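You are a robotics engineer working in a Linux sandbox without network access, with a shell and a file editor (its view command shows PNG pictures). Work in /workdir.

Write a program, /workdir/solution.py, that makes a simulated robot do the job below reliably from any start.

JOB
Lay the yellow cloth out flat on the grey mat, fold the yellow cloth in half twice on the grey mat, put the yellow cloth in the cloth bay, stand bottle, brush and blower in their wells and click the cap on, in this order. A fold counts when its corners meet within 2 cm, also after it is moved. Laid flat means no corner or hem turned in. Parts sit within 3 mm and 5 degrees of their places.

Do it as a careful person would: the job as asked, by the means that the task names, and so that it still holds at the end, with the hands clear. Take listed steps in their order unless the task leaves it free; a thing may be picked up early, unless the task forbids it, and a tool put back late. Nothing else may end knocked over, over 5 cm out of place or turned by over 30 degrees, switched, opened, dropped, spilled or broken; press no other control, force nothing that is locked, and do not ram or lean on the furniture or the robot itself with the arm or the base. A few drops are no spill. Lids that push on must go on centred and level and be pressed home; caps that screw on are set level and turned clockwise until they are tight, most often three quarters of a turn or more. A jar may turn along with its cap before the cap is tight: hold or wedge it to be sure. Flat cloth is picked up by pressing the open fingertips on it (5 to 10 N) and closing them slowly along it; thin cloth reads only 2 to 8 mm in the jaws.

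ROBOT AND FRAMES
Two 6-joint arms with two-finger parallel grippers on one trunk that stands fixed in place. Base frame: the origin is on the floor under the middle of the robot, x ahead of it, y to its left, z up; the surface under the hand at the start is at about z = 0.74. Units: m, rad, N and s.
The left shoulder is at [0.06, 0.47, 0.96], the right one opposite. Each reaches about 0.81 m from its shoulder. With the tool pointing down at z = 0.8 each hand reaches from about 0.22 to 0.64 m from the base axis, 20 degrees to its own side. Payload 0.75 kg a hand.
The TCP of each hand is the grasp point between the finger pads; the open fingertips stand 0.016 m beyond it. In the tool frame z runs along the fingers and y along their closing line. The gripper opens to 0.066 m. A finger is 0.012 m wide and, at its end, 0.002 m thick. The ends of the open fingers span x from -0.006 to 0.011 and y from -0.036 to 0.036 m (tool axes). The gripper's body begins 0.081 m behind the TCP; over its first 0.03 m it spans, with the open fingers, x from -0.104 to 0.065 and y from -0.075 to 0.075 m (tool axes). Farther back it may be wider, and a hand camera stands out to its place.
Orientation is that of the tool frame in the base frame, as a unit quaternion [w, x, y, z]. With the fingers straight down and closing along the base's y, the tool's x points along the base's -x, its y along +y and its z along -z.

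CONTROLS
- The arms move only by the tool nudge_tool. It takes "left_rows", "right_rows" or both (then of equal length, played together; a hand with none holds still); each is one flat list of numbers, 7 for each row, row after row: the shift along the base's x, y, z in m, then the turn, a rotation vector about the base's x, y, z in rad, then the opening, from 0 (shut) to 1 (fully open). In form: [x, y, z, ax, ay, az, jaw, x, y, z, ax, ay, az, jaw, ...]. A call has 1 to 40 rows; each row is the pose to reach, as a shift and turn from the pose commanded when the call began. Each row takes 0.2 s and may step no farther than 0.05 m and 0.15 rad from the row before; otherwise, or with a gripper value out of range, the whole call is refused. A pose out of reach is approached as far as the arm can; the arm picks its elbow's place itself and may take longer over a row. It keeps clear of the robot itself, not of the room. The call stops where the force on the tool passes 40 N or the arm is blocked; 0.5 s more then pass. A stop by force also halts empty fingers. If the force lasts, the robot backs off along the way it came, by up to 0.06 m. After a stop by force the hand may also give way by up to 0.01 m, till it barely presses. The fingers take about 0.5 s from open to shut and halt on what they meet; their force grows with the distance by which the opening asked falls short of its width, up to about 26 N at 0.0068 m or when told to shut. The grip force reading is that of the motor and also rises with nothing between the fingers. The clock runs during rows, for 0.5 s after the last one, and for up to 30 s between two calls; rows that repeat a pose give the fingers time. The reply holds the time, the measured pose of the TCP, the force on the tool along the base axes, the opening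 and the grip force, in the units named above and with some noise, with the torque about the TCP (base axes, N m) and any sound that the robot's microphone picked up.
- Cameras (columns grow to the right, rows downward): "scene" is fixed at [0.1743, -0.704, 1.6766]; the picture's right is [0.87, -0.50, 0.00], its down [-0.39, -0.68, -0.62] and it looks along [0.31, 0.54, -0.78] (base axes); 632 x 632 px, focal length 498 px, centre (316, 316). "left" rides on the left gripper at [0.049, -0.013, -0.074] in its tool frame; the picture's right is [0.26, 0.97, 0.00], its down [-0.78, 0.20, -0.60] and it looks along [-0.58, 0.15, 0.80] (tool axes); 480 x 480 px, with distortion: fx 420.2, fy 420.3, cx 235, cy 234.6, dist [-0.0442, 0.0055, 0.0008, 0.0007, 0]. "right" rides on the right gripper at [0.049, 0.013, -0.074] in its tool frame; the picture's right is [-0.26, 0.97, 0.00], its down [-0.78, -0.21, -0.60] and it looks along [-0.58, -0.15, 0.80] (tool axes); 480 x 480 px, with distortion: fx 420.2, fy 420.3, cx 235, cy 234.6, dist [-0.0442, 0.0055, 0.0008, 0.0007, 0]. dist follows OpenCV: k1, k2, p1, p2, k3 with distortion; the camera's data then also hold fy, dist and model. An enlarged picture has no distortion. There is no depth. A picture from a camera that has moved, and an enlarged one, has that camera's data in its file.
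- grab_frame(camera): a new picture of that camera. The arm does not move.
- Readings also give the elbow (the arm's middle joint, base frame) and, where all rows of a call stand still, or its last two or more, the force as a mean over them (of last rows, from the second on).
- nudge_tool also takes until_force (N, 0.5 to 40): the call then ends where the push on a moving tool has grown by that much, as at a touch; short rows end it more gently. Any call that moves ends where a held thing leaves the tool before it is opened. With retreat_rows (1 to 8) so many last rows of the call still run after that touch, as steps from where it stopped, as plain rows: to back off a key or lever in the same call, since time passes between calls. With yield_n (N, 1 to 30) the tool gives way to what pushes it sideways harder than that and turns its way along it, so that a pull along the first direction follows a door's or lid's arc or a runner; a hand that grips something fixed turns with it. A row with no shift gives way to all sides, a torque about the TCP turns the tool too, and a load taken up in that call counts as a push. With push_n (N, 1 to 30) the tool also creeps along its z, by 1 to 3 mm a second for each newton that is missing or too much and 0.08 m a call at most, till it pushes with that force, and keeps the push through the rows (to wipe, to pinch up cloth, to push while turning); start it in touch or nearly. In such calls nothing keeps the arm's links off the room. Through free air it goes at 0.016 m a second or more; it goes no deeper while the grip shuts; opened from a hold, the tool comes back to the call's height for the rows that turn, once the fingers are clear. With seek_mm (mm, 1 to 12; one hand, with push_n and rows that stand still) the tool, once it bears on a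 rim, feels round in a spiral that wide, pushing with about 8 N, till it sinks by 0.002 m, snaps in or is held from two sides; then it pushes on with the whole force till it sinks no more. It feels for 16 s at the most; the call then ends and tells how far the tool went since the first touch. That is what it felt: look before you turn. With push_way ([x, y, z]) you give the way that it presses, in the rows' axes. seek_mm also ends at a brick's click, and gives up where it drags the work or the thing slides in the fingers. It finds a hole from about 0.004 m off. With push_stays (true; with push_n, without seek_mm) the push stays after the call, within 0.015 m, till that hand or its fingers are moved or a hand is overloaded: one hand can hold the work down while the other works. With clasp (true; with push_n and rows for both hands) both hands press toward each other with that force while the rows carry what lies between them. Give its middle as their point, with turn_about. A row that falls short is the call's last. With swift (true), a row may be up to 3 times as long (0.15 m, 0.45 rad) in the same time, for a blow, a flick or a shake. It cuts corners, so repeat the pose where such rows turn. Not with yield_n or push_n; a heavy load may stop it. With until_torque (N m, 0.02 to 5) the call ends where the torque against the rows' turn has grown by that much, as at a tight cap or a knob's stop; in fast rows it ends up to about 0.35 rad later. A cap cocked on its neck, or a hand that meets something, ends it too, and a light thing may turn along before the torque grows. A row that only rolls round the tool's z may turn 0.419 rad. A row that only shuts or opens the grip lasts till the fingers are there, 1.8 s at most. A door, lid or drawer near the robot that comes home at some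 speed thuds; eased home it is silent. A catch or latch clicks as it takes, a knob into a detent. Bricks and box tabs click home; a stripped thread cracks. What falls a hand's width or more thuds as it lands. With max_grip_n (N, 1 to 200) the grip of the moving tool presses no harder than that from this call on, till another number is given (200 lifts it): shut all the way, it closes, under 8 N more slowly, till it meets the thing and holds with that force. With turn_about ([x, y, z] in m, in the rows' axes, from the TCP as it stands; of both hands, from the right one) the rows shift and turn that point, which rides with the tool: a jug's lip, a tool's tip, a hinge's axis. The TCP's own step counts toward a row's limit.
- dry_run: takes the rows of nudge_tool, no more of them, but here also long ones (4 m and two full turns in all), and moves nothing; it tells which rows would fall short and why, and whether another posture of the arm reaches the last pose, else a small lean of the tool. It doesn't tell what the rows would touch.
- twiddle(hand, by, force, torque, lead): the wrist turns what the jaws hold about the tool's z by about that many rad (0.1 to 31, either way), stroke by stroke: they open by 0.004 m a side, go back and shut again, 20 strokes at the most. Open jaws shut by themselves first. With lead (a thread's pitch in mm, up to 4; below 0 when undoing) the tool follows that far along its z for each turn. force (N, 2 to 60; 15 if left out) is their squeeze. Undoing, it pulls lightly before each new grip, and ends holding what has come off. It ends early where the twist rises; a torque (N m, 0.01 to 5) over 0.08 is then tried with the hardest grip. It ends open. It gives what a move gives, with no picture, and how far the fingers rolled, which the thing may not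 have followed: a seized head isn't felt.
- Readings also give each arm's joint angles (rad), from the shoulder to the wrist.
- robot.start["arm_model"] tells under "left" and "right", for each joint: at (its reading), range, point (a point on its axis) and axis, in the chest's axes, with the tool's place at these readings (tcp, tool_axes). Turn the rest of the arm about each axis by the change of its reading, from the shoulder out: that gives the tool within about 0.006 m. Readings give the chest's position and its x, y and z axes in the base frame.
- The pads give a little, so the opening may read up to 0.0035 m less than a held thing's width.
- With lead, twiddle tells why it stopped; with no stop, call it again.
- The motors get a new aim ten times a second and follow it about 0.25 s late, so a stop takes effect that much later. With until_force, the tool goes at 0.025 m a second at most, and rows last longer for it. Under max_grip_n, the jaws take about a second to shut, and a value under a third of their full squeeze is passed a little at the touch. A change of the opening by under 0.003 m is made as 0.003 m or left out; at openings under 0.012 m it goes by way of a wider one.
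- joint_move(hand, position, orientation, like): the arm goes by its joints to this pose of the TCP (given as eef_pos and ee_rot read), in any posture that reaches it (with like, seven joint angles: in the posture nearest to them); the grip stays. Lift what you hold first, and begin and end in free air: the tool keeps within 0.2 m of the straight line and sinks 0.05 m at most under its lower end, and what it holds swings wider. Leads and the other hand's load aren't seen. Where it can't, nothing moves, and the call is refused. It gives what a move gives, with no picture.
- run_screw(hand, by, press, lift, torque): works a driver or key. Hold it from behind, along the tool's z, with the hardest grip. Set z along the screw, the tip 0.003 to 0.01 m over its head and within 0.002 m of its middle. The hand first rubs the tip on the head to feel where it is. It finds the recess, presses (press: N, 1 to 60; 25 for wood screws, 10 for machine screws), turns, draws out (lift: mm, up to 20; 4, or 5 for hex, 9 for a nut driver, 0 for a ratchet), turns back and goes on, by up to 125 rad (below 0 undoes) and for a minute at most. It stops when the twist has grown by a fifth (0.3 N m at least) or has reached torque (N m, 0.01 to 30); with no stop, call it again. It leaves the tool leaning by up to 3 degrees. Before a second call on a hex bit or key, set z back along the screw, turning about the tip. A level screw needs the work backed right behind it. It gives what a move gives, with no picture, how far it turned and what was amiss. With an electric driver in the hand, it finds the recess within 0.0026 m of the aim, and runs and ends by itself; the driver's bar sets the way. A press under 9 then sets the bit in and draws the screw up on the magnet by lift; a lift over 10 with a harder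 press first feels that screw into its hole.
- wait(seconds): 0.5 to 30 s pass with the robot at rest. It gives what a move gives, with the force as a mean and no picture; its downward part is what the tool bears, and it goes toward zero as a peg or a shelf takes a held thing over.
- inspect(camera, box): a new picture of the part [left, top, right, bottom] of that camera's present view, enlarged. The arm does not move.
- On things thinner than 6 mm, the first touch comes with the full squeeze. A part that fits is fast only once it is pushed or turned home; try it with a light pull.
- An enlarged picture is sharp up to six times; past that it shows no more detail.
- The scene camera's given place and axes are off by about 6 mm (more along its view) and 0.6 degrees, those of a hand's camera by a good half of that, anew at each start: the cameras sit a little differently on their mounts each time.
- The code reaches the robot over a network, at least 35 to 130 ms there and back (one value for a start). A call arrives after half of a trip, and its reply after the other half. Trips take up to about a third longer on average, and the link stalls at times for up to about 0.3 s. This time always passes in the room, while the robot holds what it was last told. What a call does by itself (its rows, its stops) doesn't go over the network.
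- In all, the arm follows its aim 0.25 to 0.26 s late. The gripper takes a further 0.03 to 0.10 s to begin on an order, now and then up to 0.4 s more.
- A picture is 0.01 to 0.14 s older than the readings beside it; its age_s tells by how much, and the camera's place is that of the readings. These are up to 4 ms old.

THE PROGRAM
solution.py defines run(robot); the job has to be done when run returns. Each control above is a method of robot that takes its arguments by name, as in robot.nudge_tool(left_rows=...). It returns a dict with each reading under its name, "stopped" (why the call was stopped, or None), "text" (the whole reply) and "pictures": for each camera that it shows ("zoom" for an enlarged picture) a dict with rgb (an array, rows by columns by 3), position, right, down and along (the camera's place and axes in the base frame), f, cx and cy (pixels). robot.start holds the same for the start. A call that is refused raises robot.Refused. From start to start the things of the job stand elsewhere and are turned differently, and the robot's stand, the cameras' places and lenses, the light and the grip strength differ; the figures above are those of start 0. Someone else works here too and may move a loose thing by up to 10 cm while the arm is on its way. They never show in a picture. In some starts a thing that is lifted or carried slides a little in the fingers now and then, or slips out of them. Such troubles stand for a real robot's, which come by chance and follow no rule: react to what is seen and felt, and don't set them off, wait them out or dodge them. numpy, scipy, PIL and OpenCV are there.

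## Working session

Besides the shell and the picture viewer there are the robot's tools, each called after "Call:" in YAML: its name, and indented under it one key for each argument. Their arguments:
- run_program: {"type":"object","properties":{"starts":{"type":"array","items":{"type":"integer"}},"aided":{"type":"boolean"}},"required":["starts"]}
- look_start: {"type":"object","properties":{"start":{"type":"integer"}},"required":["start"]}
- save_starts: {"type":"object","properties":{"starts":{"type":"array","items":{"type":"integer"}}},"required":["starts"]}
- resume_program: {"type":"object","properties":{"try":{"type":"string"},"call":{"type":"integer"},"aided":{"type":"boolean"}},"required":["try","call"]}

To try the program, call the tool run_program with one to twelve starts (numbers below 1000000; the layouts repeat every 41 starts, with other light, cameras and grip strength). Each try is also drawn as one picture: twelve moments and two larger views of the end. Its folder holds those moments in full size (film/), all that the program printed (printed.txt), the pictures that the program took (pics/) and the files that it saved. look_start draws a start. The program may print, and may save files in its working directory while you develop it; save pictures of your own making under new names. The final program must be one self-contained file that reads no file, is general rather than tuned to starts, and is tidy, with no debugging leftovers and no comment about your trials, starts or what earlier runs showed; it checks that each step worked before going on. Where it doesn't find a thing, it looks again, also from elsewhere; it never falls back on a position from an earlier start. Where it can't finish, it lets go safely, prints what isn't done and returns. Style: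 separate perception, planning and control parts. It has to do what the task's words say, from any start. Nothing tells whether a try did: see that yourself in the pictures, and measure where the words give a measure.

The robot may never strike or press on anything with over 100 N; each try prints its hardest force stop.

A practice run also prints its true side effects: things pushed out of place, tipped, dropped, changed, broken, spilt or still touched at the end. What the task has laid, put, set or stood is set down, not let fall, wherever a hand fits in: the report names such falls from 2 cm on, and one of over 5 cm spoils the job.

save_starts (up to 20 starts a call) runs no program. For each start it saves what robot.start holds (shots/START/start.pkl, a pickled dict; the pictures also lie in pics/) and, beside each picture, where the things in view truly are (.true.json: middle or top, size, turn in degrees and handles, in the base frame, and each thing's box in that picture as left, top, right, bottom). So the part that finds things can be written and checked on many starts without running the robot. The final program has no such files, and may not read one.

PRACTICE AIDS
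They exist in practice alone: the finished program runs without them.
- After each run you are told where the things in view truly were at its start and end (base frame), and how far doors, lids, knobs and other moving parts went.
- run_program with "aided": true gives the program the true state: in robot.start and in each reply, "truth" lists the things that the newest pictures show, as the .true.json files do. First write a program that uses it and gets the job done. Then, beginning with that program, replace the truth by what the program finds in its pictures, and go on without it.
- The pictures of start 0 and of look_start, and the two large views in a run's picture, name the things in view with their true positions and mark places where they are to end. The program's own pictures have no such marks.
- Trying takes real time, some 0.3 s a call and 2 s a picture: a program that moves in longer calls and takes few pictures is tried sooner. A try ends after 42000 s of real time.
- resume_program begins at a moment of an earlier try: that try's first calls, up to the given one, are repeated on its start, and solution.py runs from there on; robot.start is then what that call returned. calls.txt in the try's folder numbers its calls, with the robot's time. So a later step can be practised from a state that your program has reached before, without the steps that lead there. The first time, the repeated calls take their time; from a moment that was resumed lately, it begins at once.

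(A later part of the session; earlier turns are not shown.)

```bash
cd /workdir; python dev/story.py 049_10 049_11 049_12 049_13 049_14 049_16 | sed 's/ (\[\[.*//' | cut -c1-170; grep -n "bottle\|brush" runs/049_start16/log.txt | head -20 | cut -c1-200
```

```text
== 049_10
 73: A0.22 pinch l0@32/2.7
 102: A0.42 pinch r0@32/2.7
 125: A0.48 pinch r0@33/1.9 l3@21/2.7 str 254 => lay FLIP
 168: A0.77 sk-10.6 z[1,32,6,1] sup0.37 q-6.8 [84,77,15,8] {0:84,16:77,32:15} T[119,131,15,5] pinch r2@24/2.7
 202: A0.35 pinch r2@24/2.7 l0@20/2.7 str 352 => lay (opposite)
 238: A0.35 pinch l0@12/3.0 r1@110/4.9 str 326 => lay FLIP
 291: A0.28 !!STOP stopped in row 2 (right hand): the force on the tool pa pinch r2@26/2.7
 319: A0.36 pinch r2@24/2.7 l0@25/2.7 str 357 => lay (opposite)
 354: A0.40 pinch l0@23/3.4 r1@37/2.7 str 292 => lay FLIP
 399: A0.76 sk-17.0 z[2,4,1,32] sup0.53 q2.5 [105,2,40,42] {0:105,32:40,48:42} T[139,4,56,52] pinch l3@18/2.7 r2@14/2.7 => lay
 438: A0.89 sk-10.0 z[7,1,9,1] sup0.59 q0.0 [20,19,52,2] {0:20,16:19,32:52,21:23} T[18,19,74,4] => draw [-101, -43]
 459: A0.97 sk-9.1 z[9,1,9,1] pinch l3@118/2.3 r1@135/2.3
 497: A0.48
 567: A0.25
== 049_11
 72: A0.22 pinch l0@34/8.2
 104: A0.40 pinch r0@35/4.4
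 126: A0.49 pinch r0@36/1.8 l3@27/4.0 str 258 => lay FLIP
 178: A0.56 pinch l2@22/2.4 r1@18/3.6 str 228 => lay
 219: A0.89 sk-10.9 z[2,4,1,16] sup0.59 q0.8 [71,1,8,14] {0:71,48:14} T[96,4,7,5] => sweep 3
 239: A0.88 sk-11.6 z[2,5,1,6] sup0.65 q0.2 [69,2,8,2] {0:69} T[92,4,6,5] => draw [46, -6]
 260: A0.93 sk-11.3 z[2,2,1,7] sup0.68 q-0.5 [65,4,5,4] {0:65} T[89,4,3,1] pinch l3@6/3.8 r0@15/3.0 => lay FLIP
 299: A0.87 sk7.8 z[6,1,1,6] sup0.67 q-1.0 [34,28,4,51] {0:34,16:28,48:51} T[59,46,2,71] => sweep 1
 321: A0.82 sk4.3 z[4,1,2,6] sup0.47 q-0.8 [43,22,30,59] {0:43,16:22,32:30,48:59} T[71,36,31,82]
 324: A0.84 sk4.3 z[4,1,2,6] sup0.55 q-2.8 [39,22,22,61] {0:39,16:22,32:22,48:61} T[66,44,25,81] pinch l3@23/3.2 r0@4/4.0 => lay
 367: A0.76 sk3.4 z[3,7,4,24] sup0.57 q-4.2 [67,34,3,71] {0:67,16:34,48:71,57:70} T[96,59,2,81] pinch l2@7/3.6 r1@12/8.2 => lay FLIP
 405: A0.81 sk-2.9 z[2,1,9,3] sup0.64 q2.0 [77,8,14,51] {0:77,32:14,48:51} T[93,10,19,80] => sweep 2
 426: A0.81 sk-0.7 z[2,1,7,3] sup0.65 q2.2 [77,11,9,57] {0:77,16:11,48:57} T[93,8,12,87] => sweep 1
 444: A0.80 sk-4.0 z[2,1,7,3]
== 049_12
 45: A0.24 pinch l0@30/3.1
 76: A0.37 pinch r0@24/1.6
 93: A0.45 pinch r0@25/1.6 l3@21/2.5 str 260 => lay FLIP
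 140: A0.80 sk-8.0 z[1,17,29,1] sup0.50 q-1.8 [65,37,17,4] {0:65,16:37,32:17,5:53,22:35} T[82,89,54,3] pinch l2@24/2.7 r1@11/3.2 => lay
 183: A0.83 sk-14.2 z[8,4,4,10] sup0.62 q1.2 [91,4,5,17] {0:91,48:17} T[124,8,5,12] => sweep 3
 204: A0.83 sk-13.6 z[8,4,4,1] sup0.64 q0.7 [89,5,5,26] {0:89,48:26} T[122,9,5,23] pinch l2@13/3.4 r3@4/2.2 => lay FLIP
 253: A0.80 sk0.8 z[18,1,8,17] sup0.45 q-3.0 [29,7,21,80] {0:29,32:21,48:80} T[48,4,25,109] => sweep 2
 274: A0.84 sk4.5 z[18,1,10,14] sup0.58 q-0.2 [28,9,9,76] {0:28,48:76} T[50,9,19,107] pinch l1@16/3.2 r0@21/2.2 => lay
 327: A0.93 sk-0.6 z[6,1,10,10] sup0.72 q1.0 [8,13,14,8] {16:13,32:14,25:25} T[6,14,23,8] => draw [-60, -19]
 350: A0.98 sk-1.5 z[6,4,10,11] sup0.85 q-0.7 [5,6,9,9] {} T[6,7,17,5] => draw [54, -5]
 374: A1.00 sk-1.1 z[6,4,10,11] sup0.89 q0.8 [6,2,5,7] {} T[4,2,13,5] => unskew 2.7
 393: A0.98 sk-2.6 z[6,5,10,13] sup0.90 q-1.2 [5,2,7,9] {} T[4,1,14,6] pinch l1@134/2.3 r0@144/2.5
 436: A0.50
 513: A0.27
== 049_13
 74: A0.21 pinch l0@20/3.1
 105: A0.33 pinch r0@17/2.7
 129: A0.40 pinch r0@20/2.4 l3@22/2.7 str 275 => lay FLIP
 174: A0.90 sk-6.4 z[1,41,34,1] sup0.70 q-3.3 [23,7,3,5] {0:23,20:32} T[36,42,39,5] => sweep 0
 195: A0.90 sk-3.6 z[1,41,33,1] sup0.70 q0.7 [40,3,4,32] {0:40,48:32} T[58,16,24,30] => sweep 3
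 218: A0.91 sk-3.9 z[1,41,33,1] sup0.62 q0.8 [42,7,1,28] {0:42,48:28} T[61,18,22,28] pinch l2@24/2.7 r1@8/3.1 !!STOP stopped in row 4 (right hand): the held thing left th
 254: A0.73 sk-12.4 z[1,38,33,17] sup0.49 q1.2 [23,0,116,4] {0:23,32:116} T[39,36,139,8] pinch l2@26/2.4 r1@4/2.7 => lay FLIP
 289: A0.89 sk0.8 z[1,2,25,1] sup0.70 q0.8 [5,26,29,4] {16:26,32:29,25:40} T[5,68,86,2] pinch l3@18/6.8 r0@25/2.0 => lay
 326: A0.95 sk7.2 z[10,18,3,2] sup0.72 q0.2 [8,13,1,30] {16:13,48:30} T[4,31,5,28] => sweep 3
 348: A0.94 sk3.2 z[1,18,3,6] sup0.72 q0.3 [30,13,3,8] {0:30,16:13} T[8,32,5,1] => sweep 0
 368: A0.88 sk6.0 z[-12,18,3,-19] sup0.70 q1.7 [38,16,3,39] {0:38,16:16,48:39,56:38} T[5,29,4,12] pinch l2@9/2.7 r1@23/2.4 => lay FLIP
 403: A0.90 sk-0.1 z[-3,7,5,23] sup0.71 q-1.5 [18,0,5,43] {0:18,48:43} T[6,5,5,13] !!STOP stopped in row 1 (right hand): the held thing left the  pinch l3@12/2.0 r0@11/2.
 444: A0.97 sk-1.1 z[1,1,18,16] pinch l3@132/2.4 r1@139/2.0
 482: A0.49
 557: A0.27 pinch r2@129/2.7
 590: A0.27
== 049_14
 43: A0.21 pinch l0@31/2.0
 72: A0.28 pinch r0@37/6.1
 90: A0.35 pinch r0@39/1.7 l3@28/3.7 str 239 => lay FLIP
 140: A0.90 sk-12.5 z[1,1,15,1] sup0.55 q1.5 [12,7,55,11] {0:12,32:55,48:11,28:31} T[10,4,112,11] => sweep 0
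 160: A0.90 sk-10.5 z[1,1,3,1] sup0.65 q-6.0 [5,8,27,52] {32:27,48:52} T[5,6,80,50] pinch l2@27/2.7 r1@23/2.7 => lay
 197: A0.95 sk-0.5 z[4,1,10,17] sup0.73 q-1.2 [9,8,3,18] {48:18} T[5,5,6,12] => sweep 3
 217: A0.97 sk-2.0 z[2,1,10,8] sup0.89 q-0.8 [17,7,1,3] {0:17} T[11,4,7,2] => sweep 0
 236: A0.94 sk1.1 z[2,1,10,4] sup0.77 q0.8 [18,4,1,21] {0:18,48:21} T[2,2,7,13] pinch l3@17/2.0 r0@16/3.1 => lay FLIP
 276: A0.87 sk-7.9 z[12,5,1,2] sup0.57 q-2.5 [44,6,22,30] {0:44,32:22,48:30} T[9,11,56,12] => sweep 2
 297: A0.91 sk-1.2 z[11,6,1,-2] sup0.64 q-0.8 [14,6,8,49] {0:14,48:49} T[12,8,19,17] pinch l2@3/3.1 r1@1/2.0 => lay
 336: A0.92 sk-3.5 z[9,9,1,1] sup0.72 q-2.3 [4,19,16,9] {16:19,32:16,48:9} T[5,23,41,6] => sweep 1
 359: A0.96 sk-2.6 z[9,9,6,2] sup0.75 q-2.0 [6,5,16,8] {32:16,28:11} T[3,10,22,7] => draw [-42, 22]
 380: A0.98 sk-1.7 z[6,9,6,1] sup0.86 q-2.2 [1,5,12,6] {32:12,27:10} T[3,11,17,4]
 386: A0.98 sk-1.7 z[6,9,6,1] sup0.86 q-2.2 [1,4,12,6] {32:12,27:10} T[3,11,17,4] => draw [-21, 2]
 408: A0.96 sk-1.8 z[6,9,6,1] sup0.79 q-2.5 [4,10,13,5] {32:13,28:13} T[8,16,18,4] => draw [57, 2]
 430: A0.99 sk-0.9 z[6,11,4,1] sup0.87 q-3.0 [1,1,4,9] {} T[4,10,7,7] pinch l3@20/2.0 r0@24/1.7 => lay FLIP
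 464: A0.87 sk7.8 z[1,20,10,3]
== 049_16
!!STOP stopped in row 7 (right hand): the held thing left the 
 217: A0.20 pinch l1@21/3.8
 247: A0.33 pinch r0@30/2.5
 270: A0.42 pinch r0@31/2.3 l3@21/3.5 str 261 => lay FLIP
 314: A0.61 pinch r2@24/2.7
 350: A0.40 pinch r2@26/2.6 l0@21/2.9 str 357 => lay (opposite)
 386: A0.37 pinch l0@40/3.4 r1@57/3.1 str 283 => lay FLIP
 444: A0.67
2:[21 42] examined bottle [-144, 95] err [-0.2, 0.0, 0.3] tilt 0 seen 0.2
7:[29 54] picked bottle pitch 0.0 opening 0.0001 0.1 held [5, -1, 51]
8:[30 58] look_in_hand raised Failed('the bottle has slipped out')
9:[47 88] search raised Failed('the bottle is not to be seen')
10:[63 121] search raised Failed('the bottle is not to be seen')
11:[79 153] search raised Failed('the bottle is not to be seen')
12:[95 185] search raised Failed('the bottle is not to be seen')
13:[97 189] examined brush [-40, 140] err [-0.5, -0.3, -0.4] tilt 0 seen 0.5
15:[106 200] picked brush pitch 0.0 opening 0.0179 13.1 held [5, -1, 46]
18:[114 212] let go brush [-108, -175, 740]
```

```bash
cd /workdir; python dev/corners2.py /tmp/a.png 4 .22 049_0:238 049_2:314 049_4:329 049_5:276 049_8:212 049_14:196 049_13:323 049_12:333 049_0:199 049_5:218 049_8:170 049_14:139
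```

```text
(no output)
```

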